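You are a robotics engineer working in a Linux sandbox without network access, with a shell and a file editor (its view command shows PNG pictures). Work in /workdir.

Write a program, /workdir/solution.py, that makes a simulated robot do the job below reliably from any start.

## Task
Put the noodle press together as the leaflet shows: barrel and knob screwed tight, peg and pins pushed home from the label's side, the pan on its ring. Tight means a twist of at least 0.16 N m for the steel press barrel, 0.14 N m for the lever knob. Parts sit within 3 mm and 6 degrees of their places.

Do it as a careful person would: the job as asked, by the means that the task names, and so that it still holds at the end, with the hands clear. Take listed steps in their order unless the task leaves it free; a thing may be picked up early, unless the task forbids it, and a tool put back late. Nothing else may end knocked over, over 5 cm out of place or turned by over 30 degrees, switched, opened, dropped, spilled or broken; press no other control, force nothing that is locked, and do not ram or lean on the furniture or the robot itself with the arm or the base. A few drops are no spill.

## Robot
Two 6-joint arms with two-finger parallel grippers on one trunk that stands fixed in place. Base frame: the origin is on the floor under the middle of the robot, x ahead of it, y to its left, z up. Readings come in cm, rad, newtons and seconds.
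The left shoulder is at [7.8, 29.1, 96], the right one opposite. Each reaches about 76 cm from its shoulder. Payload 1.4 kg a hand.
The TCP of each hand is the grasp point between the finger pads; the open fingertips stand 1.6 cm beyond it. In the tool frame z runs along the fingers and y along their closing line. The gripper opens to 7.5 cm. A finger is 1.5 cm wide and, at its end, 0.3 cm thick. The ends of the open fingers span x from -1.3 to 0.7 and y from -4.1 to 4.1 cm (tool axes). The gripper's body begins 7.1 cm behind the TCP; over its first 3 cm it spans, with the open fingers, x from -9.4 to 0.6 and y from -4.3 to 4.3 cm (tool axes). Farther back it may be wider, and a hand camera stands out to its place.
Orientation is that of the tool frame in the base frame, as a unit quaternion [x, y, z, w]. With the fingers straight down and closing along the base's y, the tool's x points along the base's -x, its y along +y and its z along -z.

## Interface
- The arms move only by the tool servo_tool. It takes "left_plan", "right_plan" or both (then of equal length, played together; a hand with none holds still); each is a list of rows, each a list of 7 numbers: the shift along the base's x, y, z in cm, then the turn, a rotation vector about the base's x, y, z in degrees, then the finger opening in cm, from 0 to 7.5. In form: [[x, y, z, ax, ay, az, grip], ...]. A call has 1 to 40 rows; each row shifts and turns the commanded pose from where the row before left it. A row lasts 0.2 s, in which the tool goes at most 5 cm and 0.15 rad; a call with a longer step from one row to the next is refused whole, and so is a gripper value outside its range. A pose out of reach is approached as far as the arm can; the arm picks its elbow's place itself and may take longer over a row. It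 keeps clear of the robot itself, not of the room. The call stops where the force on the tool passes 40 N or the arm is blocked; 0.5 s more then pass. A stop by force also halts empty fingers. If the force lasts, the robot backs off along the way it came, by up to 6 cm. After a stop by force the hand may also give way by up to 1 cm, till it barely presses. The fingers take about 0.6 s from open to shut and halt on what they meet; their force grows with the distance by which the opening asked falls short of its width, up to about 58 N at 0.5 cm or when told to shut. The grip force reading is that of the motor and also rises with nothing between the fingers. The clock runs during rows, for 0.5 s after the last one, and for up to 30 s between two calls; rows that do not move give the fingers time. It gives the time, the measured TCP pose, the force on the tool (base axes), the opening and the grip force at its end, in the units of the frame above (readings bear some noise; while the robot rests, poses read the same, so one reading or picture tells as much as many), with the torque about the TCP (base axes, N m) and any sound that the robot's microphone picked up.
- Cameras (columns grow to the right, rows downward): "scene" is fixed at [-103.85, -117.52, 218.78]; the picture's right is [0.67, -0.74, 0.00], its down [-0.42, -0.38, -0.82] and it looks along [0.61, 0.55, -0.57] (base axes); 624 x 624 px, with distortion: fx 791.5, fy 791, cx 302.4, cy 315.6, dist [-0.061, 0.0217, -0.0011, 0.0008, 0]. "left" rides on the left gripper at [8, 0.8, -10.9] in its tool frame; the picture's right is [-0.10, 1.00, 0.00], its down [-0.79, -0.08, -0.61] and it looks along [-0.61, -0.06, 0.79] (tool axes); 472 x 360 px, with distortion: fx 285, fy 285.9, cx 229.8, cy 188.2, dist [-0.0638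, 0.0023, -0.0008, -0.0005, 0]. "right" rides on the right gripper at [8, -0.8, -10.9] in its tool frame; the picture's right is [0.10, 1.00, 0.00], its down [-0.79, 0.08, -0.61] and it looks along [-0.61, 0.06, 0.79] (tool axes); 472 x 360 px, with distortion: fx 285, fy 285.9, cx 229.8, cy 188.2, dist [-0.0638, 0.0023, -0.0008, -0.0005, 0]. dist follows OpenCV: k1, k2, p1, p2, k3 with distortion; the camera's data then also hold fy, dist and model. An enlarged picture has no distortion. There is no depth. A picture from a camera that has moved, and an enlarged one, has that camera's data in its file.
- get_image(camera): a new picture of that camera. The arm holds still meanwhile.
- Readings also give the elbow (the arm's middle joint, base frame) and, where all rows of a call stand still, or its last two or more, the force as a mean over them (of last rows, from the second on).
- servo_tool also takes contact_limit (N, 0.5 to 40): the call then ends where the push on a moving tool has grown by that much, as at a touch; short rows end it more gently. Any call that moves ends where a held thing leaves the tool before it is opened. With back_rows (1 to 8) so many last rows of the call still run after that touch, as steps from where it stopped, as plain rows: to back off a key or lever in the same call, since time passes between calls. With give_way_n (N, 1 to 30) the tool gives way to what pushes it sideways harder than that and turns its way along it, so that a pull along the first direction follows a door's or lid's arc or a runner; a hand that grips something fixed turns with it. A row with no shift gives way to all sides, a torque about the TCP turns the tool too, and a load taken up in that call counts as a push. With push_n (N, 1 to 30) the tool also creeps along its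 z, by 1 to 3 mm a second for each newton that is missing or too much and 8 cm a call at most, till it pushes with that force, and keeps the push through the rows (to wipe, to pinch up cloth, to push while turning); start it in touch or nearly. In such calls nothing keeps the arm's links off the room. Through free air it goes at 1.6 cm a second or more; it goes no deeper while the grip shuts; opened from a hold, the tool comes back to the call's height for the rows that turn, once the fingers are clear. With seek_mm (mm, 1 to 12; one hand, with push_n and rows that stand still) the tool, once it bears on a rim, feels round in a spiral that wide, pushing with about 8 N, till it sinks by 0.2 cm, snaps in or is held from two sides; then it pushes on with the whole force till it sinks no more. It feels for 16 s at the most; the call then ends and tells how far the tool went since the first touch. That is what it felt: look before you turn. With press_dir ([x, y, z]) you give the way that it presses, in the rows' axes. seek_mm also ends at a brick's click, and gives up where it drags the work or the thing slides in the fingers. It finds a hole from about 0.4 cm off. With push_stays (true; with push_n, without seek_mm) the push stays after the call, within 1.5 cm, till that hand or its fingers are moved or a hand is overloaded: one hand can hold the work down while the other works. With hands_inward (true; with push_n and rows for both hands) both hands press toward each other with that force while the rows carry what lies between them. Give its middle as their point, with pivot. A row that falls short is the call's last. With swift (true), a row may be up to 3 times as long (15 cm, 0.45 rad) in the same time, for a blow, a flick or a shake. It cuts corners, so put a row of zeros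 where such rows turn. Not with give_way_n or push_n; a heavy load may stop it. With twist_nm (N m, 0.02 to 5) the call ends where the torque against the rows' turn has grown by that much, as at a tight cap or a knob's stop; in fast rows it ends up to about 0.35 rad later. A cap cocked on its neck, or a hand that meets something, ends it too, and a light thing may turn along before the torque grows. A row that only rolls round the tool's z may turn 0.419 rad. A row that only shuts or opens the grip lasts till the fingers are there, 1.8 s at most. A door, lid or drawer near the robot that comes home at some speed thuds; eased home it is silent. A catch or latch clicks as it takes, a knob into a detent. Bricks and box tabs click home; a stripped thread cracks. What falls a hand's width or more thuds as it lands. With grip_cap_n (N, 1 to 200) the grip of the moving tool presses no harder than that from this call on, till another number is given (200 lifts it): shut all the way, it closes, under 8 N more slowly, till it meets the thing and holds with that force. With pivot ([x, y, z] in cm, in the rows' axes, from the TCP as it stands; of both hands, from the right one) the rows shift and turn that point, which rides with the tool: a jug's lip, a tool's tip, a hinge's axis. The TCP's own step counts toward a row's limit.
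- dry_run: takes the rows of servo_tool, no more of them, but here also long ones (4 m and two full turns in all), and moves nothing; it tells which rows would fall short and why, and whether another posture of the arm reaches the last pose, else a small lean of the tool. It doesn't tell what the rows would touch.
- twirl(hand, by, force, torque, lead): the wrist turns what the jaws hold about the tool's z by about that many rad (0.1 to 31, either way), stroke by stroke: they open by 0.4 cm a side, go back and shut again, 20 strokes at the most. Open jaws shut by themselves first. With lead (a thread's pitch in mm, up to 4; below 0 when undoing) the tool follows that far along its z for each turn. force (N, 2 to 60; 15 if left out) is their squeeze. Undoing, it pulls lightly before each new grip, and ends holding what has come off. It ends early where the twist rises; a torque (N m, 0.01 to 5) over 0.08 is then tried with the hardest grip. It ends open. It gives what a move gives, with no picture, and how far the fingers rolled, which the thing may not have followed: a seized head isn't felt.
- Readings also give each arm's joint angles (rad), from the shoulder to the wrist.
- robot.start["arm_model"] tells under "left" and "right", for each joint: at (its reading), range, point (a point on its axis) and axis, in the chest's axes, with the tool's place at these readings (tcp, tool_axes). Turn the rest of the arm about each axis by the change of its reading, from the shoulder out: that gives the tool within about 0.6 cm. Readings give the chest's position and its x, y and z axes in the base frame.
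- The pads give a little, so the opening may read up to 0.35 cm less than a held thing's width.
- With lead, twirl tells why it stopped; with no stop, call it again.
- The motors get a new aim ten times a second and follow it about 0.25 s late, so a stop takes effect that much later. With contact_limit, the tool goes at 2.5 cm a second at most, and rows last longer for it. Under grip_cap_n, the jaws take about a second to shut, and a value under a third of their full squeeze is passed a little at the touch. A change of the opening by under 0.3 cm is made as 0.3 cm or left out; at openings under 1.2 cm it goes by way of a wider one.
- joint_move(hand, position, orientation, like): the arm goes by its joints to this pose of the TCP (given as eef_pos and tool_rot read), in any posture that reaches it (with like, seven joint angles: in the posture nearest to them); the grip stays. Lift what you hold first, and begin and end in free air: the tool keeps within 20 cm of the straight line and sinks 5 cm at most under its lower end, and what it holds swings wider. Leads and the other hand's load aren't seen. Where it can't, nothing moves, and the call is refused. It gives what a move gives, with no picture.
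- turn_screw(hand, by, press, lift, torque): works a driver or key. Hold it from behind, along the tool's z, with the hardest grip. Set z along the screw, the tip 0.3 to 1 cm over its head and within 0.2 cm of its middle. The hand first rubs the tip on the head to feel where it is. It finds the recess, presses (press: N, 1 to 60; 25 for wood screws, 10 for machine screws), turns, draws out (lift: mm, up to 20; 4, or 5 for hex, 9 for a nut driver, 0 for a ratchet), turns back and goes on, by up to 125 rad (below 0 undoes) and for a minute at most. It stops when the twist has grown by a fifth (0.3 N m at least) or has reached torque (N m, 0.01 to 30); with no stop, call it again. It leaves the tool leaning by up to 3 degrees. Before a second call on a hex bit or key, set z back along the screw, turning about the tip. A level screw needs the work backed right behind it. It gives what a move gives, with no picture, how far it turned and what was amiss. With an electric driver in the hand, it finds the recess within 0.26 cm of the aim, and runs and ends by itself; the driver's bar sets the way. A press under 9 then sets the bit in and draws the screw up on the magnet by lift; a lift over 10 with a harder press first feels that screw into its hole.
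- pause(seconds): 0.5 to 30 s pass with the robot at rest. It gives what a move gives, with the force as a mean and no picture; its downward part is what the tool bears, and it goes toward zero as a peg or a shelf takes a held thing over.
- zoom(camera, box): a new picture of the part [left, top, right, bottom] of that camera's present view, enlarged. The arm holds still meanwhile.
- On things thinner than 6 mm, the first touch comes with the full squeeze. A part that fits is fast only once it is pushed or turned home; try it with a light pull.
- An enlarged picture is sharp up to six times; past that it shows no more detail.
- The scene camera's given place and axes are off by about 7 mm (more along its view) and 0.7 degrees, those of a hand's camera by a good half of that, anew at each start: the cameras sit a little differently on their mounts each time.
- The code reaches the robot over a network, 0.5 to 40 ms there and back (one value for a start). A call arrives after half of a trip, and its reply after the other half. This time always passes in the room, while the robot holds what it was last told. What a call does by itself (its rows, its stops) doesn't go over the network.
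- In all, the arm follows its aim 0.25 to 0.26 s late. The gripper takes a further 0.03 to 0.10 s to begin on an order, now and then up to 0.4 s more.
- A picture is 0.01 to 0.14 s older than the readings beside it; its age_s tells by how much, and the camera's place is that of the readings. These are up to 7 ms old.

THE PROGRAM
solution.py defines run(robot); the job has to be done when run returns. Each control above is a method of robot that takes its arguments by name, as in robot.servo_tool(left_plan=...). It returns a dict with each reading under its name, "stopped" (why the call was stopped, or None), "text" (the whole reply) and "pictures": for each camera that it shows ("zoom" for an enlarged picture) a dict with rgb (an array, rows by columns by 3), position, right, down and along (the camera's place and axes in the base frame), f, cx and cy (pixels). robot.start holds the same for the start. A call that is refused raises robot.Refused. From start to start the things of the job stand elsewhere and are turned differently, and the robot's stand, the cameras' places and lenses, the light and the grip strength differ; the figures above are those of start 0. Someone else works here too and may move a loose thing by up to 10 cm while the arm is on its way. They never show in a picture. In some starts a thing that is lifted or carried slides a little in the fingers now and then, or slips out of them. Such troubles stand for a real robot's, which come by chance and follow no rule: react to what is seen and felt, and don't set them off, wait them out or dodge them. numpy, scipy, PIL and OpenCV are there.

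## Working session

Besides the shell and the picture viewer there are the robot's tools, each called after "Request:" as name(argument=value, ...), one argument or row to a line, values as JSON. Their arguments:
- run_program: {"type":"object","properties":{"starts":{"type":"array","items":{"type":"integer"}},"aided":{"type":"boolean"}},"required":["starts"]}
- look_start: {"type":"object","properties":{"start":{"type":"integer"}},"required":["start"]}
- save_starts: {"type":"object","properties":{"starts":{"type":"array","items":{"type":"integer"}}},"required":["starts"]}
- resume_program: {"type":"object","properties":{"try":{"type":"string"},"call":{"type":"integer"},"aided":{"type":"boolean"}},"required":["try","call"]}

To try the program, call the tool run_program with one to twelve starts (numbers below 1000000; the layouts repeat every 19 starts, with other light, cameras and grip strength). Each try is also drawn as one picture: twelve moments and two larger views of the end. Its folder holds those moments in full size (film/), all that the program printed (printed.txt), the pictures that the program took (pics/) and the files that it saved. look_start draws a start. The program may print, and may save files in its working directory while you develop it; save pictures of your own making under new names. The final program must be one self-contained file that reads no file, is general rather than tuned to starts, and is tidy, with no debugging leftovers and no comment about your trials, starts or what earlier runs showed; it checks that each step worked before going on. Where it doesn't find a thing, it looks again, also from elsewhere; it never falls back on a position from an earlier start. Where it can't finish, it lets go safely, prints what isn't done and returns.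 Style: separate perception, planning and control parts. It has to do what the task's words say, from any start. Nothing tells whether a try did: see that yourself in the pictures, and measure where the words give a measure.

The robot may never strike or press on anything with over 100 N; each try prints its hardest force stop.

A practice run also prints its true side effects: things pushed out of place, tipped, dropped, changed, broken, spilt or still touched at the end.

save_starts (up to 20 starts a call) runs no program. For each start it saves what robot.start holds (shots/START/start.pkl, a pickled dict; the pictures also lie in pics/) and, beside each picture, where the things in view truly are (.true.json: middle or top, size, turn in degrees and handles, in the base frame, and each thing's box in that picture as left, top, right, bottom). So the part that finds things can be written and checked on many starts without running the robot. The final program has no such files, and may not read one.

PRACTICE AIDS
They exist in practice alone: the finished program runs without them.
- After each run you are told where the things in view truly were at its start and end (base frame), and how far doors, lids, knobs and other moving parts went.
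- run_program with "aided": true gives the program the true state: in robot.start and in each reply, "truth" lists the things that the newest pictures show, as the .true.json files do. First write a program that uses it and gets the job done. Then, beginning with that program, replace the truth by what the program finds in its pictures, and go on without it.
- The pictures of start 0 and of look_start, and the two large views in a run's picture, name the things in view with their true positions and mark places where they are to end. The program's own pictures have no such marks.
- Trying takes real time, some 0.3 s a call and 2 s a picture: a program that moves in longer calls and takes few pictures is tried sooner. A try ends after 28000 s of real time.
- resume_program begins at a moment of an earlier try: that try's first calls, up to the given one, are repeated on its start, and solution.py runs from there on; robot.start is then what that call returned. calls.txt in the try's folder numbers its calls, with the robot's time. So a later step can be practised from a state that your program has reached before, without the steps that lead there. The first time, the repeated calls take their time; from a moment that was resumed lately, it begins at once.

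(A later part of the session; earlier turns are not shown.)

```bash
cd /workdir && sed -n 300,600p src/e_plan.py
```

```text
class Planner:
    def __init__(self, room, arms):
        self.room, self.arms = room, arms
        self.random = np.random.default_rng(0)
        self.known_grasps = {}

    def space(self, arm, width, but=(), other=None, load=False, unseen=True):
        """The other arm is taken to be at the given joint angles; if there are none, parked."""
        partner = self.arms[HANDS[1 - HANDS.index(arm.hand)]]
        riding = hand_balls(partner.width)
        if partner.held:
            skin = apply(partner.held.local(), partner.held.shape.skin)
            riding = np.vstack([riding, np.c_[skin, np.full(len(skin), 0.5)]])
        centres, radii = partner.calibration.balls(np.reshape(PARKED if other is None else other, (-1, 6)), riding)
        balls = centres.reshape(-1, 3), np.tile(radii, len(centres))
        carried = apply(arm.held.local(), arm.held.shape.skin) if load and arm.held else None
        unknown = [(UNSEEN, np.eye(4), 0.0)] if self.room.missing and unseen else []
        return Space(arm, self.room.solids(but) + [(TRUNK, np.eye(4), 0.0)] + unknown, balls, width, carried)

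    def path(self, arm, goal, other):
        """A path with as wide a berth as can be had; a load gets more, as it may slide in the fingers."""
        space = self.space(arm, max(arm.width, arm.grip), other=other, load=True)
        for margin in (3.5, FREE) if arm.held else (FREE,):
            try:
                return find_path(space, arm.joints(), goal, margin, tries=120)
            except Stuck:
                pass
        return find_path(space, arm.joints(), goal, margin=1.2)

    def view(self, arm, points, distances=(15, 30), shun=(), but=(), other=None, lowest=12, roam=False):
        """Joint angles from which the arm's camera sees the points, across the shunned directions."""
        n, target = 8000, points.mean(0)
        rise, side = self.random.uniform(lowest, 80, n) * DEG, self.random.uniform(0, 2 * np.pi, n)
        out = np.c_[np.cos(rise) * np.cos(side), np.cos(rise) * np.sin(side), np.sin(rise)]
        distance = self.random.uniform(*distances, n)
        bearing = self.random.uniform((-0.25, -0.36, 1), (0.25, -0.2, 1), (n, 3))
        cameras = np.tile(np.eye(4), (n, 1, 1))
        cameras[:, :3, :3] = basis(-out, self.random.normal(size=(n, 3))) @ np.swapaxes(basis(bearing, X), 1, 2)
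        cameras[:, :3, 3] = target + distance[:, None] * out
        space = self.space(arm, arm.width, other=other)
        q = space.joints(cameras @ inv(arm.camera))
        costs = distance / 30 + 0.25 * np.abs(q - arm.joints()).max(1) + sum(1.5 * (out @ u) ** 2 for u in shun)
        if roam:
            costs -= 0.6 * np.minimum(np.abs(q - arm.joints())[:, 3:], 1.3).sum(1)
        order = np.flatnonzero(space.room(q) > 0.1)
        order = order[np.argsort(costs[order])][:500]
        order = order[space.gaps(q[order]) > FREE + 0.4][:40]
        solids = [(b.shape, b.pose()) for b in self.room.bodies if b not in but and not isinstance(b.carrier, Arm)]
        for i in order:
            costs[i] += 3 * hidden_from(cameras[i, :3, 3], points, solids, [space.other]).mean()
        if not len(order):
            raise Stuck("no view for the %s camera" % arm.hand)
        return q[order[costs[order].argmin()]]

    def survey(self, arm, points, count):
        """Joint angles of views that together show points on the bench from several sides."""
        space = self.space(arm, 0)
        q = self.random.uniform((-0.7, -0.6, 0.6, -1.3, 0.6, -1.7), (1.2, 1.0, 2.3, 1.4, 2.5, 1.7), (40000, 6))
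        cameras = arm.calibration.forward(q) @ arm.camera
        q = q[(cameras[:, 2, 2] < -0.6) & (cameras[:, 2, 3] > BENCH + 24) & (cameras[:, 2, 3] < BENCH + 52)][:2500]
        q = q[space.gaps(q) > FREE + 0.4][:700]
        cameras = arm.calibration.forward(q) @ arm.camera
        rays = points - cameras[:, None, :3, 3]
        ranges = norm(rays)
        rays /= ranges[..., None]
        u, v, w = np.moveaxis(rays @ cameras[:, :3, :3], -1, 0)
        worth = (np.abs(u) < 0.74 * w) & (v > -0.58 * w) & (v < 0.3 * w) & (np.abs(u) > 0.7 * (v + 0.16 * w))
        worth = worth * np.clip(45 / ranges, 0, 1) ** 2 * np.clip(-2.5 * rays[..., 2] - 0.9, 0, 1)
        chosen, novelty = [], np.ones(worth.shape)
        for _ in range(count):
            i = (worth * novelty).sum(1).argmax()
            novelty *= 1 - worth[i] * (0.45 + 0.55 * np.exp(-norm(rays - rays[i]) ** 2 / 0.15))
            chosen.append(q[i])
        tour = [arm.joints()]
        while chosen:
            tour.append(chosen.pop(int(norm(np.array(chosen) - tour[-1]).argmin())))
        return tour[1:]

    def grasps(self, kind, pose):
        down = np.round(-pose[2, :3] * 4) / 4
        key = (kind, *down)
        if key not in self.known_grasps:
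            self.known_grasps[key] = Grasps(kind, -Z if down[2] < -0.9 else -pose[2, :3])
        return self.known_grasps[key]

    def costs(self, arm, ways, widths, but=(), snug=False, leeway=0.0):
        """Costs of ways for open fingers; snug fingers are open by just enough to let go."""
        costs = np.full(len(ways), np.inf)
        for width in set(widths):
            space = self.space(arm, width + 0.7 if snug else opening(width), but)
            costs[widths == width] = way_costs(space, ways[widths == width], leeway=leeway)
        return costs

    def pick_costs(self, arm, body, pose, grasps):
        return grasps.costs + self.costs(arm, bench_ways(pose @ grasps.poses), grasps.widths, [body])

    def seat_costs(self, arm, step, body, poses, widths, stand, leeway=0.0):
        """Costs of taking a part into the press, for each grasp and each of the part's like turns."""
        held = (SYMMETRY[step.kind][None] @ poses[:, None]).reshape(-1, 4, 4)
        ways = (stand @ step.way)[None] @ held[:, None]
        ways = np.concatenate([ways, backed(ways[:, -1:], 3.5)], 1)
        costs = self.costs(arm, ways, np.repeat(widths, len(SYMMETRY[step.kind])), [body], True, leeway)
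        if step.kind in SCREWED:
            costs += np.nan_to_num(2 - SIDE[arm.hand] * arm.calibration.inverse(ways[:, 1])[:, 5])
        return costs.reshape(len(poses), -1)

    def roll_range(self, arm, tool, width, but):
        """How far the tool can roll back and on about its own z."""
        angles, space = np.arange(-45, 46) * 0.1, self.space(arm, width, but)
        q = space.joints(np.array([tool @ turn(Z, a) for a in angles]))
        good = space.room(q) > 0.1
        good[good] = space.gaps(q[good]) > FINE
        good[1:] &= np.abs(np.diff(np.nan_to_num(q), axis=0)).max(1) < 0.5
        return -0.1 * np.cumprod(good[44::-1]).sum(), 0.1 * np.cumprod(good[46:]).sum()

    def backing(self, arm, step, other):
        """A tool pose with the fingertips on the far face, either side of a pin, and their point of touch."""
        stand, options = self.room.stand.pose(), []
        far = step.seat[:3, 3] * (1, -1, 1)
        for spin, tilt in itertools.product(np.arange(0, 360, 15) * DEG, np.arange(-50, 51, 10) * DEG):
            touch = np.array([0.8 * np.clip(-6 * tilt, -1, 1), 0, 1.6])
            options.append((stand @ shift(*far) @ turn(Y, spin) @ turn(X, np.pi / 2) @ turn(Y, tilt) @ shift(*-touch), touch))
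        tools, inward = np.array([tool for tool, _ in options]), stand[:3, :3] @ step.inward
        space = self.space(arm, STRADDLE, other=other)
        costs = way_costs(space, np.stack([moved(tools, d * inward) for d in (4.0, 2.0, 0.7)], 1))
        for i in np.flatnonzero(np.isfinite(costs)):
            arms = jacobian(arm.hand, space.joints(tools[i]), options[i][1])[:3].T @ inward
            costs[i] += 0.1 * norm(arms[3:])
        if not np.isfinite(costs.min()):
            raise Stuck("no room to back the press")
        return options[costs.argmin()]

    def direct(self, body, step):
        """The best way to take a part from where it lies straight into the press, or None."""
        best, grasps = None, self.grasps(body.kind, body.pose())
        for arm in self.arms.values():
            costs = self.pick_costs(arm, body, body.pose(), grasps) + step.liking(grasps.poses, grasps.widths)
            few = np.argsort(costs)[:min(np.isfinite(costs).sum(), 1200 // len(SYMMETRY[step.kind]))]
            if len(few):
                costs = costs[few] + self.seat_costs(arm, step, body, grasps.poses[few], grasps.widths[few],
                                                     self.room.stand.pose()).min(1)
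                i = few[costs.argmin()]
                if costs.min() < (best.cost if best else np.inf):
                    best = Transfer(body, arm, grasps.poses[i], grasps.widths[i], costs.min())
        return best

    def blockers(self, body):
        """The loose parts that lie in the way of the best grasp of a part."""
        grasps = self.grasps(body.kind, body.pose())
        near = [b for b in self.room.loose() if b is not body and norm(b.middle() - body.middle()) < 18 + b.shape.radius]
        ways, options = bench_ways(body.pose() @ grasps.poses), []
        for arm in self.arms.values():
            costs = grasps.costs + self.costs(arm, ways, grasps.widths, [body] + near)
            few = np.argsort(costs)[:min(np.isfinite(costs).sum(), 60)]
            hits = {b: np.isinf(self.costs(arm, ways[few], grasps.widths[few], [body] + [o for o in near if o is not b]))
                    for b in near}
            for k, i in enumerate(few):
                blocking = [b for b in near if hits[b][k]]
                options.append((costs[i] + 3 * len(blocking), blocking))
        return min(options, key=lambda o: o[0], default=(0, []))[1]

    def spots(self, body, keep_out, shunned):
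        """Free poses for a part on the bench, and a cost for each."""
        count = {"barrel": 1, "knob": 1, "die": 2, "pan": 16, "lever": 16, "pin": 16, "peg": 16}.get(body.kind, 8)
        period = {"die": np.pi / 3, "plunger": np.pi, "upright": np.pi, "head": np.pi}.get(body.kind, 2 * np.pi)
        grid = self.room.bench[self.random.permutation(len(self.room.bench))[:3000 // max(count, 4)]]
        places = np.array([(*xy, k * period / count) for xy in grid for k in range(count)])
        poses = bench_poses(places) @ rest_poses(body.kind)[0] @ shift(*-body.shape.middle[:2], 0)
        skin = body.shape.skin[np.unique(np.round(body.shape.skin[:, :2] / 1.5), axis=0, return_index=True)[1]]
        points = skin @ np.swapaxes(poses[:, :3, :3], 1, 2) + poses[:, None, :3, 3]
        taken = [apply(b.pose(), b.shape.skin)[:, :2] for b in self.room.bodies if b is not body]
        gaps = cKDTree(np.vstack(taken + [self.room.off_bench])).query(points[..., :2], distance_upper_bound=8)[0].min(1)
        good = np.flatnonzero(gaps > 2.8)
        room = footprint_gaps(keep_out, points[good].reshape(-1, 3)).min(0).reshape(len(good), -1).min(1, initial=9)
        for other in shunned:
            room[norm(points[good, :, :2] - other.middle()[:2]).min(1, initial=99) < 12] = 0
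        good, room = good[room > 3.0], room[room > 3.0]
        return poses[good], 3 / np.minimum(gaps[good], 8) + 3 / room

    def relay(self, body, step, keep_out, shunned=()):
        """The best way to put a part down elsewhere, so that it can go into the press from there."""
        spots, spot_costs = self.spots(body, keep_out, shunned)

        def prospects(arm, grasps, costs):
            few = np.argsort(costs)[:min(np.isfinite(costs).sum(), 40)]
            space = self.space(arm, 0)
            room = space.room(space.joints(bench_ways(spots[:, None] @ grasps.poses[few])[..., (0, 2, 3), :, :])).min(-1)
            return few, costs[few], np.where(room > ROOM, costs[few] + 0.15 / np.clip(room, ROOM, 0.4), np.inf)

        def checked(arms, grasps, spot):
            options = []
            for arm, (few, costs, rough) in arms.items():
                top = np.argsort(rough[spot])[:min(np.isfinite(rough[spot]).sum(), 8)]
                ways = bench_ways(spots[spot] @ grasps.poses[few[top]])
                found = costs[top] + self.costs(arm, ways, grasps.widths[few[top]], [body])
                options += [(cost, arm, i) for cost, i in zip(found, few[top])]
            return min(options, key=lambda o: o[0], default=(np.inf, None, None))

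        now, later = self.grasps(body.kind, body.pose()), self.grasps(body.kind, np.eye(4))
        puts = {arm: prospects(arm, now, self.pick_costs(arm, body, body.pose(), now)) for arm in self.arms.values()}
        takes = {arm: prospects(arm, later, self.work_costs(arm, step)) for arm in self.arms.values()}
        put, take = (np.min([p[2].min(1, initial=np.inf) for p in side.values()], 0) for side in (puts, takes))
        idle = 30 + norm(spots[:, :2, 3] - (38, 10)) / 4
        rough, best = spot_costs + put + np.minimum(take, idle), None
        for spot in np.argsort(rough)[:min(np.isfinite(rough).sum(), 60)]:
            if best and best.cost < rough[spot] + 0.4:
                break
            cost, arm, i = checked(puts, now, spot)
            cost += spot_costs[spot] + min(checked(takes, later, spot)[0], idle[spot])
            if cost < (best.cost if best else np.inf):
                best = Transfer(body, arm, now.poses[i], now.widths[i], cost, spots[spot])
        return best

    def work_costs(self, arm, step):
        """What each grasp costs at the press, as that will stand when the step's turn comes."""
        stand = self.room.stand.pose()
        if norm(place_of(stand)[:2] - WORK_POSE[:2]) > 4 or abs(wrap(yaw_of(stand) - WORK_POSE[2])) > 0.2:
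            stand = on_bench(*WORK_POSE)
        press = Room()
        press.missing = []
        earlier = [(s.kind, stand @ s.seat) for s in STEPS[:STEPS.index(step)]]
        press.obstacles = [(SHAPES[kind], pose, 0.0) for kind, pose in [("stand", stand)] + earlier]
        grasps = self.grasps(step.kind, np.eye(4))
        costs = grasps.costs + step.liking(grasps.poses, grasps.widths)
        few = np.flatnonzero(np.isfinite(costs))
        costs[few] += Planner(press, self.arms).seat_costs(arm, step, None, grasps.poses[few], grasps.widths[few],
                                                           stand).min(1)
        return costs

    def strokes(self, places, first_only=False):
        """Split a route of the stand into stretches, each within reach of one grasp."""
        grasps = self.grasps("stand", np.eye(4))
        usable = np.flatnonzero(grasps.poses[:, 2, 2] < -0.6)
        tools = bench_poses(places)[:, None] @ grasps.poses[usable]
        options = []
        for arm in self.arms.values():
            space = self.space(arm, 0)
            q = space.joints(tools)
            fits = space.room(q) > 0.13
            ends = fits & (space.room(space.joints(backed(tools, 5.5))) > ROOM)
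            options += [(arm, i, fits[:, k], ends[:, k]) for k, i in enumerate(usable) if ends[:, k].any()]
        strokes, at = [], 0
        while at < len(places) - 1:
            reach = []
            for arm, i, fits, ends in options:
                run = np.flatnonzero(np.cumprod(fits[at:]) * ends[at:] * ends[at])
                run = run[run <= 7] if grasps.widths[i] > 3 else run
                if len(run) and run[-1] > 0:
                    reach.append((run[-1] - 6 * grasps.costs[i], at + run[-1], arm, i))
            for _, end, arm, i in sorted(reach, key=lambda r: -r[0]):
                way = bench_poses(places[at:end + 1]) @ grasps.poses[i]
                way = np.concatenate([backed(way[:1], 5.5), way, backed(way[-1:], 5.5)])
                space = self.space(arm, opening(grasps.widths[i]), [self.room.stand] + self.room.loose() * (not first_only))
                if space.gaps(space.joints(way)).min() > 0.8:
                    strokes.append((Transfer(self.room.stand, arm, grasps.poses[i], grasps.widths[i], 0), places[at:end + 1]))
                    break
            else:
                return None
            at = len(places) if first_only else end
        return strokes

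    def stand_route(self):
        """The cheapest route of the stand to its working pose, and the parts that lie in its way."""
        start = place_of(self.room.stand.pose())
        fixed = np.vstack([apply(b.pose(), b.shape.skin)[:, :2] for b in self.room.bodies if b.kind in FIXTURES])
        edge = cKDTree(self.room.off_bench)
        fixed = fixed[norm(fixed - (46, 22)) < 38]
        fixed = fixed[np.unique(np.round(fixed / 1.5), axis=0, return_index=True)[1]]
        parts = {b: apply(b.pose(), b.shape.skin[::3]) for b in self.room.loose()}
        berth = min(2.0, footprint_gaps(start[None], fixed).min(initial=9) - 0.3)
        swing = wrap(WORK_POSE[2] - start[2])
        routes = []
        for _ in range(400):
            end = np.r_[WORK_POSE[:2], start[2] + (swing if self.random.random() < 0.8 else swing - np.sign(swing) * 2 * np.pi)]
            shares = np.sort(self.random.uniform(-0.3, 1.3, (2, 3)).clip(0, 1), 0)
            aside = np.r_[self.random.normal(size=2) * self.random.uniform(0, 7), 0]
            corners = np.vstack([start, start + shares * (end - start) + aside, end])
            lengths = norm(np.diff(corners, axis=0) * (1, 1, 15))
            places = np.vstack([start] + [np.linspace(a, b, 2 + int(n / 1.5))[1:]
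                                          for a, b, n in zip(corners, corners[1:], lengths)])
            if footprint_gaps(places, fixed).min(initial=9) > berth and edge.query(places[:, :2])[0].min() > 10:
                gaps = {b: footprint_gaps(places, points).min(1) for b, points in parts.items()}
                blocking = [b for b, g in gaps.items() if g.min() < min(2.5 + (b.kind == "upright"), g[0] - 0.2)]
                routes.append((len(blocking) + lengths.sum() / 25, places, blocking))
        best = None
        for cost, places, blocking in sorted(routes, key=lambda r: r[0])[:40]:
            if best is None or cost + 0.7 < best[0]:
                strokes = self.strokes(places)
                if strokes and (best is None or cost + 0.7 * len(strokes) < best[0]):
                    best = cost + 0.7 * len(strokes), places, blocking
        if best is None:
            raise Stuck("no route for the stand")
        return best[1:]
```

```bash
cd /workdir && cat src/f_control.py
```

```text
# ======================================================================================
# Control
# ======================================================================================

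STIFFNESS = np.array([80.0, 80.0, 80.0, 10.0, 10.0, 10.0])
DEAD_BAND = np.array([0.006, 0.020, 0.014, 0.016, 0.016, 0.011])
JOINT_SETS = np.array(list(itertools.product((0.0, 1.0), repeat=6)))[1:]


class Arm:
    """One arm's state. Each joint trails its aim by a bias and, either way, by its friction."""

    def __init__(self, hand, reply):
        self.hand, self.calibration = hand, Calibration(hand)
        self.bias, self.friction, self.heading = np.zeros(6), DEAD_BAND.copy(), np.zeros(6)
        self.grip, self.aim, self.pressing = 7.5, None, np.zeros(6)
        self.held, self.held_width, self.weight = None, 0.0, 0.0
        self.tool_read = self.read = self.width = self.stance = None
        self.note(reply)
        self.camera = inv(forward(hand, self.read)) @ camera_pose(reply["pictures"][hand])

    def note(self, reply):
        hand = self.hand
        tool = frame(Rotation.from_quat(reply[hand + "_tool_rot"]).as_matrix(), reply[hand + "_eef_pos"])
        self.width, self.torque = reply[hand + "_grip_width"], np.array(reply[hand + "_torque"])
        self.force = np.array(reply.get(hand + "_mean force", reply[hand + "_contact_force"]))
        read, trust = np.delete(reply[hand + "_joint angles"], 2), np.repeat([0.07, 1.0], 3)
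        slopes = jacobian(hand, read) * trust[:, None]
        miss = pose_error(forward(hand, read), tool) * trust
        self.read, self.tool_read = read + np.linalg.solve(slopes.T @ slopes + 0.7 * np.eye(6), slopes.T @ miss), tool
        if self.aim is None:
            self.aim = self.read.copy()
        self.stance = Stance(self.calibration, self.read, self.strain(), self.width)

    def strain(self):
        return np.clip(2 * (self.aim - self.read - self.bias) / self.friction, -1, 1)

    def joints(self):
        return self.stance.joints()

    def tool(self):
        return self.calibration.forward(self.joints())

    def yield_to(self, q, force, torque=np.zeros(3), point=np.zeros(3)):
        """How far the aims have to lead for the tool to exert a force (N) and torque (N m)."""
        return jacobian(self.hand, q, point).T @ np.r_[np.asarray(force) / 100, torque] / STIFFNESS

    def wrench(self, force, point):
        """A force at a point on the tool, as a force and a torque about the TCP."""
        return np.r_[force, np.cross(self.tool()[:3, :3] @ point, force) / 100]

    def lead(self, q):
        """What the aims need beyond friction to keep the arm at q with its load."""
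        if self.held is None:
            return self.bias
        middle = apply(self.held.local(), self.held.shape.middle)
        return self.bias + self.yield_to(q, self.weight * Z, point=middle)

    def aims_along(self, path, wrenches=np.zeros(6)):
        """Aims for rows of true joint angles and of wrenches; a joint that need not move keeps its aim."""
        aims, aim, reached = [], self.aim - self.pressing, self.joints()
        wrenches = np.broadcast_to(wrenches, np.shape(path))
        self.heading = np.zeros(6)
        for i, q in enumerate(path):
            ahead = path[min(i + 2, len(path) - 1)] - reached
            moves = (np.abs(ahead) > 0.0012) | (self.heading * (q - reached) > 0)
            self.heading = np.where(moves, np.sign(np.where(np.abs(q - reached) > 0.002, q - reached, ahead)), self.heading)
            wanted = self.calibration.read_joints(q, self.heading) + self.lead(q) + self.friction * self.heading
            aim, reached = np.where(moves, wanted, aim), np.where(moves, q, reached)
            self.pressing = self.yield_to(q, wrenches[i, :3], wrenches[i, 3:]) if wrenches[i].any() else np.zeros(6)
            aims.append(aim + self.pressing)
        return np.array(aims)

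    def learn(self, before):
        """After a move through free air, correct bias and friction by how far the joints trail."""
        trail = self.aim - self.read - self.lead(self.joints()) - self.friction * self.heading
        stuck = np.abs(self.read - before) < 0.0015
        trail = np.clip(trail + 0.002 * stuck * self.heading, -0.02, 0.02) * np.abs(self.heading)
        self.bias = np.clip(self.bias + 0.45 * trail, -3 * DEAD_BAND, 3 * DEAD_BAND)
        self.friction = np.clip(self.friction + 0.15 * trail * self.heading, 0.4 * DEAD_BAND, 2 * DEAD_BAND)

    def rest_aim(self):
        return self.read + self.lead(self.joints())


def rows_between(a, b, grip):
    step = pose_error(a, b)
    count = int(max(norm(step[:3]) / 4.8, norm(step[3:]) / 0.145)) + 1
    return [[*map(float, step[:3] / count), *map(float, step[3:] / count / DEG), float(grip)]] * count


def paced(hand, corners, speed):
    """Joint angles for each row along a path that slows down at its corners."""
    path = []
    for a, b in zip(corners, corners[1:]):
        tools = forward(hand, np.linspace(a, b, 9))
        steps = np.array([pose_error(s, t) for s, t in zip(tools, tools[1:])])
        rows = max(8 * norm(steps[:, :3]).max() / 4.0, 8 * norm(steps[:, 3:]).max() / 0.125, np.abs(b - a).max() / 0.12)
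        count = int(rows / speed + 2.5)
        pace = np.minimum(np.minimum(np.arange(count), np.arange(count)[::-1]) + 1, 3)
        path += list(a + np.outer(np.cumsum(pace) / pace.sum(), b - a))


class Rig:
    """The robot: both arms and the cameras."""

    def __init__(self, robot):
        self.robot = robot
        self.arms = {hand: Arm(hand, robot.start) for hand in HANDS}
        self.scene_mount = Unknown(spread6((0.8, 0.8, 1.5), 0.8))

    def other(self, arm):
        return self.arms[HANDS[1 - HANDS.index(arm.hand)]]

    def note(self, reply):
        for arm in self.arms.values():
            arm.note(reply)

    def as_picture(self, data, camera):
        stances = {hand: arm.stance for hand, arm in self.arms.items()}
        if camera == "scene":
            return Picture(data, camera, stances, self.scene_mount)
        arm = self.arms[camera]
        return Picture(data, camera, stances, arm.calibration.mount, forward(camera, arm.read))

    def picture(self, camera, box=None):
        if box is None:
            reply, name = self.robot.get_image(camera=camera), camera
        else:
            reply, name = self.robot.zoom(camera=camera, box=[int(v) for v in box]), "zoom"
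        return self.as_picture(reply["pictures"][name], camera)

    def play(self, aims, rest=0, **stops):
        """Send rows of joint aims to one arm or both. A stop raises Halted."""
        plans = {}
        for arm, joints in aims.items():
            joints = np.clip(np.vstack([arm.aim, joints]), JOINT_LOW + 0.005, JOINT_HIGH - 0.005)
            tools, arm.aim = forward(arm.hand, joints), joints[-1]
            plans[arm] = [row for a, b in zip(tools, tools[1:]) for row in rows_between(a, b, arm.grip)]
        length = max(len(rows) for rows in plans.values()) + rest
        for arm, rows in plans.items():
            rows += [[0.0] * 6 + [float(arm.grip)]] * (length - len(rows))
        for i in range(0, length, 40):
            reply = self.robot.servo_tool(**{arm.hand + "_plan": rows[i:i + 40] for arm, rows in plans.items()}, **stops)
            self.note(reply)
            if reply["stopped"]:
                for arm in plans:
                    arm.aim, arm.pressing = arm.read.copy(), np.zeros(6)
                raise Halted(str(reply["stopped"]))

    def follow(self, paths, free=True):
        """Move along rows of true joint angles; free says that nothing is being touched."""
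        before = {arm: arm.read for arm in paths}
        self.play({arm: arm.aims_along(path) for arm, path in paths.items()}, rest=int(free))
        for arm in paths if free else ():
            arm.learn(before[arm])

    def travel(self, arm, corners):
        self.follow({arm: paced(arm.hand, corners, 0.75 if arm.held else 1.0)})

    def line(self, arm, targets, pace=1.2):
        """True joint angles along straight lines of the tool, at most pace cm a row."""
        tools = [arm.tool()]
        for target in targets:
            step = pose_error(tools[-1], target)
            count = int(max(norm(step[:3]), 15 * norm(step[3:])) / pace + 1.5)
            t = np.arange(1, count + 1) / count
            tools += [blend(tools[-1], target, share) for share in 0.6 * t + 0.2 * (1 - np.cos(np.pi * t))]
        path = arm.calibration.inverse(np.array(tools[1:]))
        if np.isnan(path).any():
            raise Stuck("out of the %s arm's reach" % arm.hand)
        return path

    def glide(self, arm, *targets, pace=1.2, free=True):
        self.follow({arm: self.line(arm, targets, pace)}, free)

    def settle(self, arm, target, point=np.zeros(3), within=0.1, angle=1.0, axis=Z, along=0.15, tries=8):
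        """Bring a point on the tool to its target by nudging the joints that help most."""
        scale = np.eye(6) / np.repeat([within, angle * DEG], 3)
        scale[:3, :3] += np.outer(axis, axis) * (1 / along - 1 / within)
        for attempt in range(tries + 1):
            miss = scale @ pose_error(arm.tool(), target, point)
            if norm(miss) < 1 + 0.07 * attempt or attempt == tries:
                return norm(miss)
            slopes = scale @ jacobian(arm.hand, arm.joints(), point) * JOINT_SETS[:, None]
            steps = np.linalg.pinv(slopes) @ miss
            jerks = (0.0025 + 0.0015 * (steps * arm.strain() <= 0)) * JOINT_SETS
            expected = norm(miss - (slopes @ steps[..., None])[..., 0]) ** 2 + ((slopes * jerks[:, None]) ** 2).sum((1, 2))
            expected += 3 * (np.abs(steps) < 0.0015).sum(1, where=JOINT_SETS > 0)
            goal = arm.joints() + steps[expected.argmin()]
            self.follow({arm: np.linspace(arm.joints(), goal, 2 + int(np.abs(steps[expected.argmin()]).max() / 0.03))[1:]})

    def press(self, moves, **stops):
        """Move along rows of true joint angles against something that takes the given wrenches."""
        self.play({arm: arm.aims_along(path, wrenches) for arm, (path, wrenches) in moves.items()}, rest=1, **stops)

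    def set_grip(self, arm, width):
        arm.grip = width
        self.play({arm: [arm.aim]})
        if width > 0 and abs(arm.width - width) > 0.4:
            self.play({arm: [arm.aim]}, rest=2)

    def relax(self, *arms):
        """Take the aims back to where the arms are, so that they press on nothing."""
        self.play({arm: np.linspace(arm.aim, arm.rest_aim(), 3 + int(np.abs(arm.aim - arm.read).max() / 0.05))[1:]
                   for arm in arms})
        for arm in arms:
            arm.pressing = np.zeros(6)
```

```bash
cd /workdir && sed -n 1,260p src/g_job.py
```

```text
# ======================================================================================
# The job
# ======================================================================================

WEIGHTS = {"die": 2.2, "barrel": 2.2, "pan": 1.5, "upright": 0.6, "lever": 0.6, "plunger": 0.5}
TIGHT = 0.38
PLAY = {"upright": spread6(0.03, (0.6, 0.6, 0.5)), "plunger": spread6(0.04, (0.3, 0.3, 2.5)),
        "lever": spread6((0.15, 0.06, 0.04), (0.5, 0.2, 0.4))}


def say(*words):
    print(*words)


class Job:
    def __init__(self, robot):
        self.rig, self.room = Rig(robot), Room()
        self.arms = self.rig.arms
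        self.planner = Planner(self.room, self.arms)

    # ---- moving about

    def go(self, arm, q):
        other = self.rig.other(arm)
        if not arm.held and arm.width > arm.grip + 1:
            self.rig.set_grip(arm, arm.grip)
        try:
            corners = self.planner.path(arm, q, other.joints())
        except Stuck:
            if np.abs(other.joints() - PARKED).max() < 0.1:
                raise
            self.park(other)
            corners = self.planner.path(arm, q, other.joints())
        self.rig.travel(arm, corners)

    def park(self, arm):
        if np.abs(arm.joints() - PARKED).max() > 0.1:
            self.rig.travel(arm, self.planner.path(arm, PARKED, self.rig.other(arm).joints()))

    def rise(self, arm):
        """Bring the hand above all that may stand on the bench, by the way that it has most room on."""
        tool, lid = arm.tool(), Space(arm, [(UNSEEN, np.eye(4), 0.0)], None, arm.width)
        if lid.gaps(arm.joints()) > 1.0:
            return
        known = self.planner.space(arm, arm.width, other=self.rig.other(arm).joints(), load=True, unseen=False)
        q = arm.joints() + self.planner.random.normal(size=(3000, 6)) * (0.15, 0.4, 0.4, 0.5, 0.3, 0.3)
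        q = q[known.room(q) > 0.1]
        q = q[np.minimum(lid.gaps(q), known.gaps(q)) > 1.5]
        costs = norm((arm.calibration.forward(q) - tool)[:, :2, 3]) + 4 * norm(q - arm.joints())
        for goal in q[np.argsort(costs)[:40]]:
            gaps = known.gaps(straight(arm.joints(), goal))
            if gaps.min() > min(gaps[0] - 0.1, FREE):
                return self.rig.travel(arm, [arm.joints(), goal])
        self.rig.travel(arm, find_path(known, arm.joints(), q[costs.argmin()] if len(q) else PARKED))

    def begin_way(self, arm, way):
        """Go to the first pose of a way, with the other arm clear of all of it."""
        other, q = self.rig.other(arm), arm.calibration.inverse(way)
        if np.isnan(q).any():
            raise Stuck("out of the %s arm's reach" % arm.hand)
        space = self.planner.space(arm, 7.5, self.room.bodies, other.joints(), load=True)
        if space.gaps(q, bench=False).min() < 2.0:
            self.park(other)
        self.go(arm, q[0])

    # ---- looking

    def survey(self, count, area=REACH_AREA):
        """Pictures of an area of the bench, taken from above all that may stand on it."""
        pictures = []
        for arm in self.arms.values():
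            points = area[SIDE[arm.hand] * (area[:, 1] - 14) > -10 - 20 * (len(area) < 500)]
            if len(points) and not arm.held:
                self.park(self.rig.other(arm))
                arm.grip = 0.0
                for q in self.planner.survey(arm, at_height(points[::len(points) // 250 + 1], BENCH), count):
                    self.go(arm, q)
                    pictures.append(self.rig.picture(arm.hand))
        return pictures

    def study_stand(self, pose, count=6):
        """Pictures of the stand from many postures of each arm."""
        pictures = []
        for arm in list(self.arms.values())[::-1]:
            self.park(self.rig.other(arm))
            shun = []
            for along in np.resize([-5.0, 0.0, 5.0], count):
                self.go(arm, self.planner.view(arm, apply(pose, [(along, 0, 10)]), (22, 45), shun[-2:], lowest=25, roam=True))
                pictures.append(self.rig.picture(arm.hand))
                shun.append(pictures[-1].pose()[:3, 2])
        return pictures

    def take_stock(self):
        """Calibrate the arms on the stand, then find the bench and all things on it."""
        room = self.room
        for _ in range(3):
            overview = self.survey(9)
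            guesses = rough_stands(overview)
            if not guesses:
                continue
            closer = self.study_stand(guesses[0])
            stand, agreement = calibrate(closer, rough_stands(closer) + guesses)
            say("calibrated", agreement)
            if agreement.min() > 0.4 and agreement.mean() > 0.58:
                break
        else:
            raise Stuck("the stand can't be made out")
        if any(m.count > 100 and m.quality < 0.3 for m in adjust(closer + overview, [stand])):
            say("survey anew")
            overview = self.survey(9)
        pictures = closer + overview
        room.stand, room.bodies = stand, [stand]
        room.map_bench(Finder(pictures, [stand]).bench())
        room.seek(pictures, upset=False)
        adjust(pictures, room.bodies)

    def search(self):
        """Look for missing things: first around their last places, then all over the bench."""
        room = self.room
        for count in (3, 4, 9, 9):
            if not room.missing:
                return
            say("search", room.missing, count)
            for arm in self.arms.values():
                self.rise(arm)
            area = REACH_AREA
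            if room.last_seen and count < 9:
                area = area[norm(area[:, None] - np.array(room.last_seen)[:, :2]).min(1) < 5 * count]
            pictures = self.survey(count, area)
            room.check(pictures)
            room.seek(pictures, upset=True)
            say("found", [(b.kind, place_of(b.pose()), b.pose()[2, 2].round(2)) for b in room.bodies[-2:]])
        if room.missing:
            raise RuntimeError("can't find the " + " and the ".join(room.missing))

    def refind(self, body, pictures, spread=0.6, angle=4.0):
        """Fit a thing on the bench anew; tells how far it was off, in cm."""
        before = body.pose()
        for widen in (1, 3):
            stand_on_bench(body, before, on_top(spread * widen, angle * widen))
            quality, count = fit(pictures, [body], self.room.bodies)[body]
            say("refind", body.kind, round(quality, 2), count, body.error.value[[0, 1, 5]])
            if quality > 0.45 and count > 25:
                break
        else:
            stand_on_bench(body, before, on_top(spread, angle))
            self.room.lose(body)
        self.room.check(pictures)
        if self.room.missing:
            raise Stuck("the %s is not where it was" % self.room.missing[0])
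        return norm(apply(body.pose(), body.shape.skin) - apply(before, body.shape.skin)).max()

    def look_at(self, arm, body, spread=0.6, angle=4.0):
        points = apply(body.pose(), body.shape.middle + 0.7 * (body.shape.skin[::5] - body.shape.middle))
        near = 13 + body.shape.radius
        self.go(arm, self.planner.view(arm, points, (near, near + 15), but=[body], other=self.rig.other(arm).joints()))
        return self.refind(body, [self.rig.picture(arm.hand)], spread, angle)

    # ---- taking and putting down

    def grip(self, transfer):
        arm, body = transfer.arm, transfer.body
        arm.grip = opening(transfer.width)
        self.begin_way(arm, bench_ways(body.pose() @ transfer.grasp)[:3])
        if self.refind(body, [self.rig.picture(arm.hand)]) > 1.5:
            self.room.lose(body)
            raise Stuck("the %s has moved" % body.kind)
        way = bench_ways(body.pose() @ transfer.grasp)
        self.rig.glide(arm, way[1])
        self.rig.glide(arm, way[2], pace=0.8)
        self.rig.settle(arm, way[2], within=0.16, angle=2.0, along=0.13, tries=3)
        self.rig.set_grip(arm, 0.0)
        say("grip", body.kind, arm.hand, arm.width, pose_error(arm.tool(), way[2]))
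        if not transfer.width - 0.55 < arm.width < transfer.width + 0.3:
            self.rig.set_grip(arm, opening(transfer.width))
            self.rig.glide(arm, way[0])
            raise Stuck("missed the " + body.kind)

    def pick(self, transfer):
        arm, body = transfer.arm, transfer.body
        self.grip(transfer)
        off = untwist(inv(arm.tool()) @ body.pose() @ transfer.grasp) * (1, 0, 1, 0, 1, 0)
        body.put(twist(off), HELD_SPREAD, inv(transfer.grasp), arm)
        arm.held, arm.weight, arm.held_width = body, WEIGHTS.get(body.kind, 0.2), transfer.width
        self.rig.glide(arm, moved(arm.tool(), 3.5 * Z), pace=0.9)

    def check_hold(self, arm, pictures):
        """See how the part sits in the fingers; tells how far it has slid, in cm."""
        body = arm.held
        before = body.local()
        quality = fit_held(pictures, body, self.room.bodies)
        slid = norm(apply(body.local(), body.shape.skin) - apply(before, body.shape.skin)).max()
        say("hold" if slid < 0.7 else "SLID", body.kind, quality, slid, untwist(body.local() @ inv(before)), "down", -arm.tool()[2, :3])
        return slid

    def let_go(self, arm, room=2.2, back=5.5):
        self.rig.relax(arm)
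        arm.held = None
        self.rig.set_grip(arm, min(arm.width + room, 7.5))
        self.rig.glide(arm, backed(arm.tool(), back))

    def put_down(self, arm, spot):
        body = arm.held
        self.begin_way(arm, bench_ways(spot @ inv(body.local()))[::-1])
        self.check_hold(arm, [self.rig.picture(arm.hand)])
        tool, foot = spot @ inv(body.local()), apply(body.local(), np.zeros(3))
        self.rig.glide(arm, moved(tool, 0.6 * Z))
        self.rig.settle(arm, moved(tool, 0.6 * Z), foot, within=0.4, angle=0.8, along=0.2, tries=3)
        self.rig.glide(arm, moved(arm.tool(), (tool[2, 3] - arm.tool()[2, 3] - 0.25) * Z), pace=0.3, free=False)
        stand_on_bench(body, moved(spot, np.r_[(arm.tool() - tool)[:2, 3], 0]), on_top(0.3, 3))
        self.let_go(arm)
        self.refind(body, [self.rig.picture(arm.hand)])

    def next_step(self, body):
        return next(s for s in STEPS if s.kind == body.kind and s.name not in self.room.seated)

    def relay(self, body, keep_out, waiting=()):
        """Put a part elsewhere on the bench; if others hem it in, move one of them instead."""
        transfer = self.planner.relay(body, self.next_step(body), keep_out, waiting)
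        if transfer is None:
            blockers = [b for b in self.planner.blockers(body) if b not in waiting]
            if not blockers:
                raise Stuck("no way to take the " + body.kind)
            return self.relay(blockers[0], keep_out, (*waiting, body))
        say("relay", body.kind, transfer.arm.hand, place_of(transfer.spot), transfer.cost)
        self.pick(transfer)
        self.put_down(transfer.arm, transfer.spot)

    # ---- moving the stand

    def drag(self, transfer, places):
        """Slide the stand by its post, stretch by stretch, with a look after each."""
        arm, stand = transfer.arm, self.room.stand
        self.grip(transfer)
        grasp = inv(stand.pose()) @ arm.tool()
        for stretch in np.array_split(places[1:], len(places) // 7 + 1) + [places[-1:]]:
            try:
                path = self.rig.line(arm, bench_poses(stretch) @ grasp, pace=1.5)
                tools = arm.calibration.forward(np.vstack([arm.joints(), path]))
                self.rig.press({arm: (path, sliding_wrenches(tools @ inv(grasp), tools[:, :3, 3])[1:])})
            except Stuck:
                break
            finally:
                stand_on_bench(stand, on_bench(*place_of(arm.tool() @ inv(grasp))), on_top(0.7, 4, lean=1.0))
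            quality, _ = fit([self.rig.picture(arm.hand)], [stand], self.room.bodies)[stand]
            say("drag lag", pose_error(arm.tool(), tools[-1]), arm.width, quality, stand.error.value)
            place = place_of(stand.pose())
            stand_on_bench(stand, on_bench(*place), on_top(0.7, 4))
            grasp = inv(stand.pose()) @ arm.tool()
            if (quality < 0.35 or norm((place - stretch[-1])[:2]) + 15 * abs(wrap(place[2] - stretch[-1][2])) > 4
                    or norm(grasp[:3, 3] - transfer.grasp[:3, 3]) > 0.9 or arm.width > transfer.width + 0.35):
                break
        self.let_go(arm)
        self.refind(stand, [self.rig.picture(arm.hand)])

    def place_stand(self):
        for _ in range(16):
            off = place_of(self.room.stand.pose()) - WORK_POSE
```

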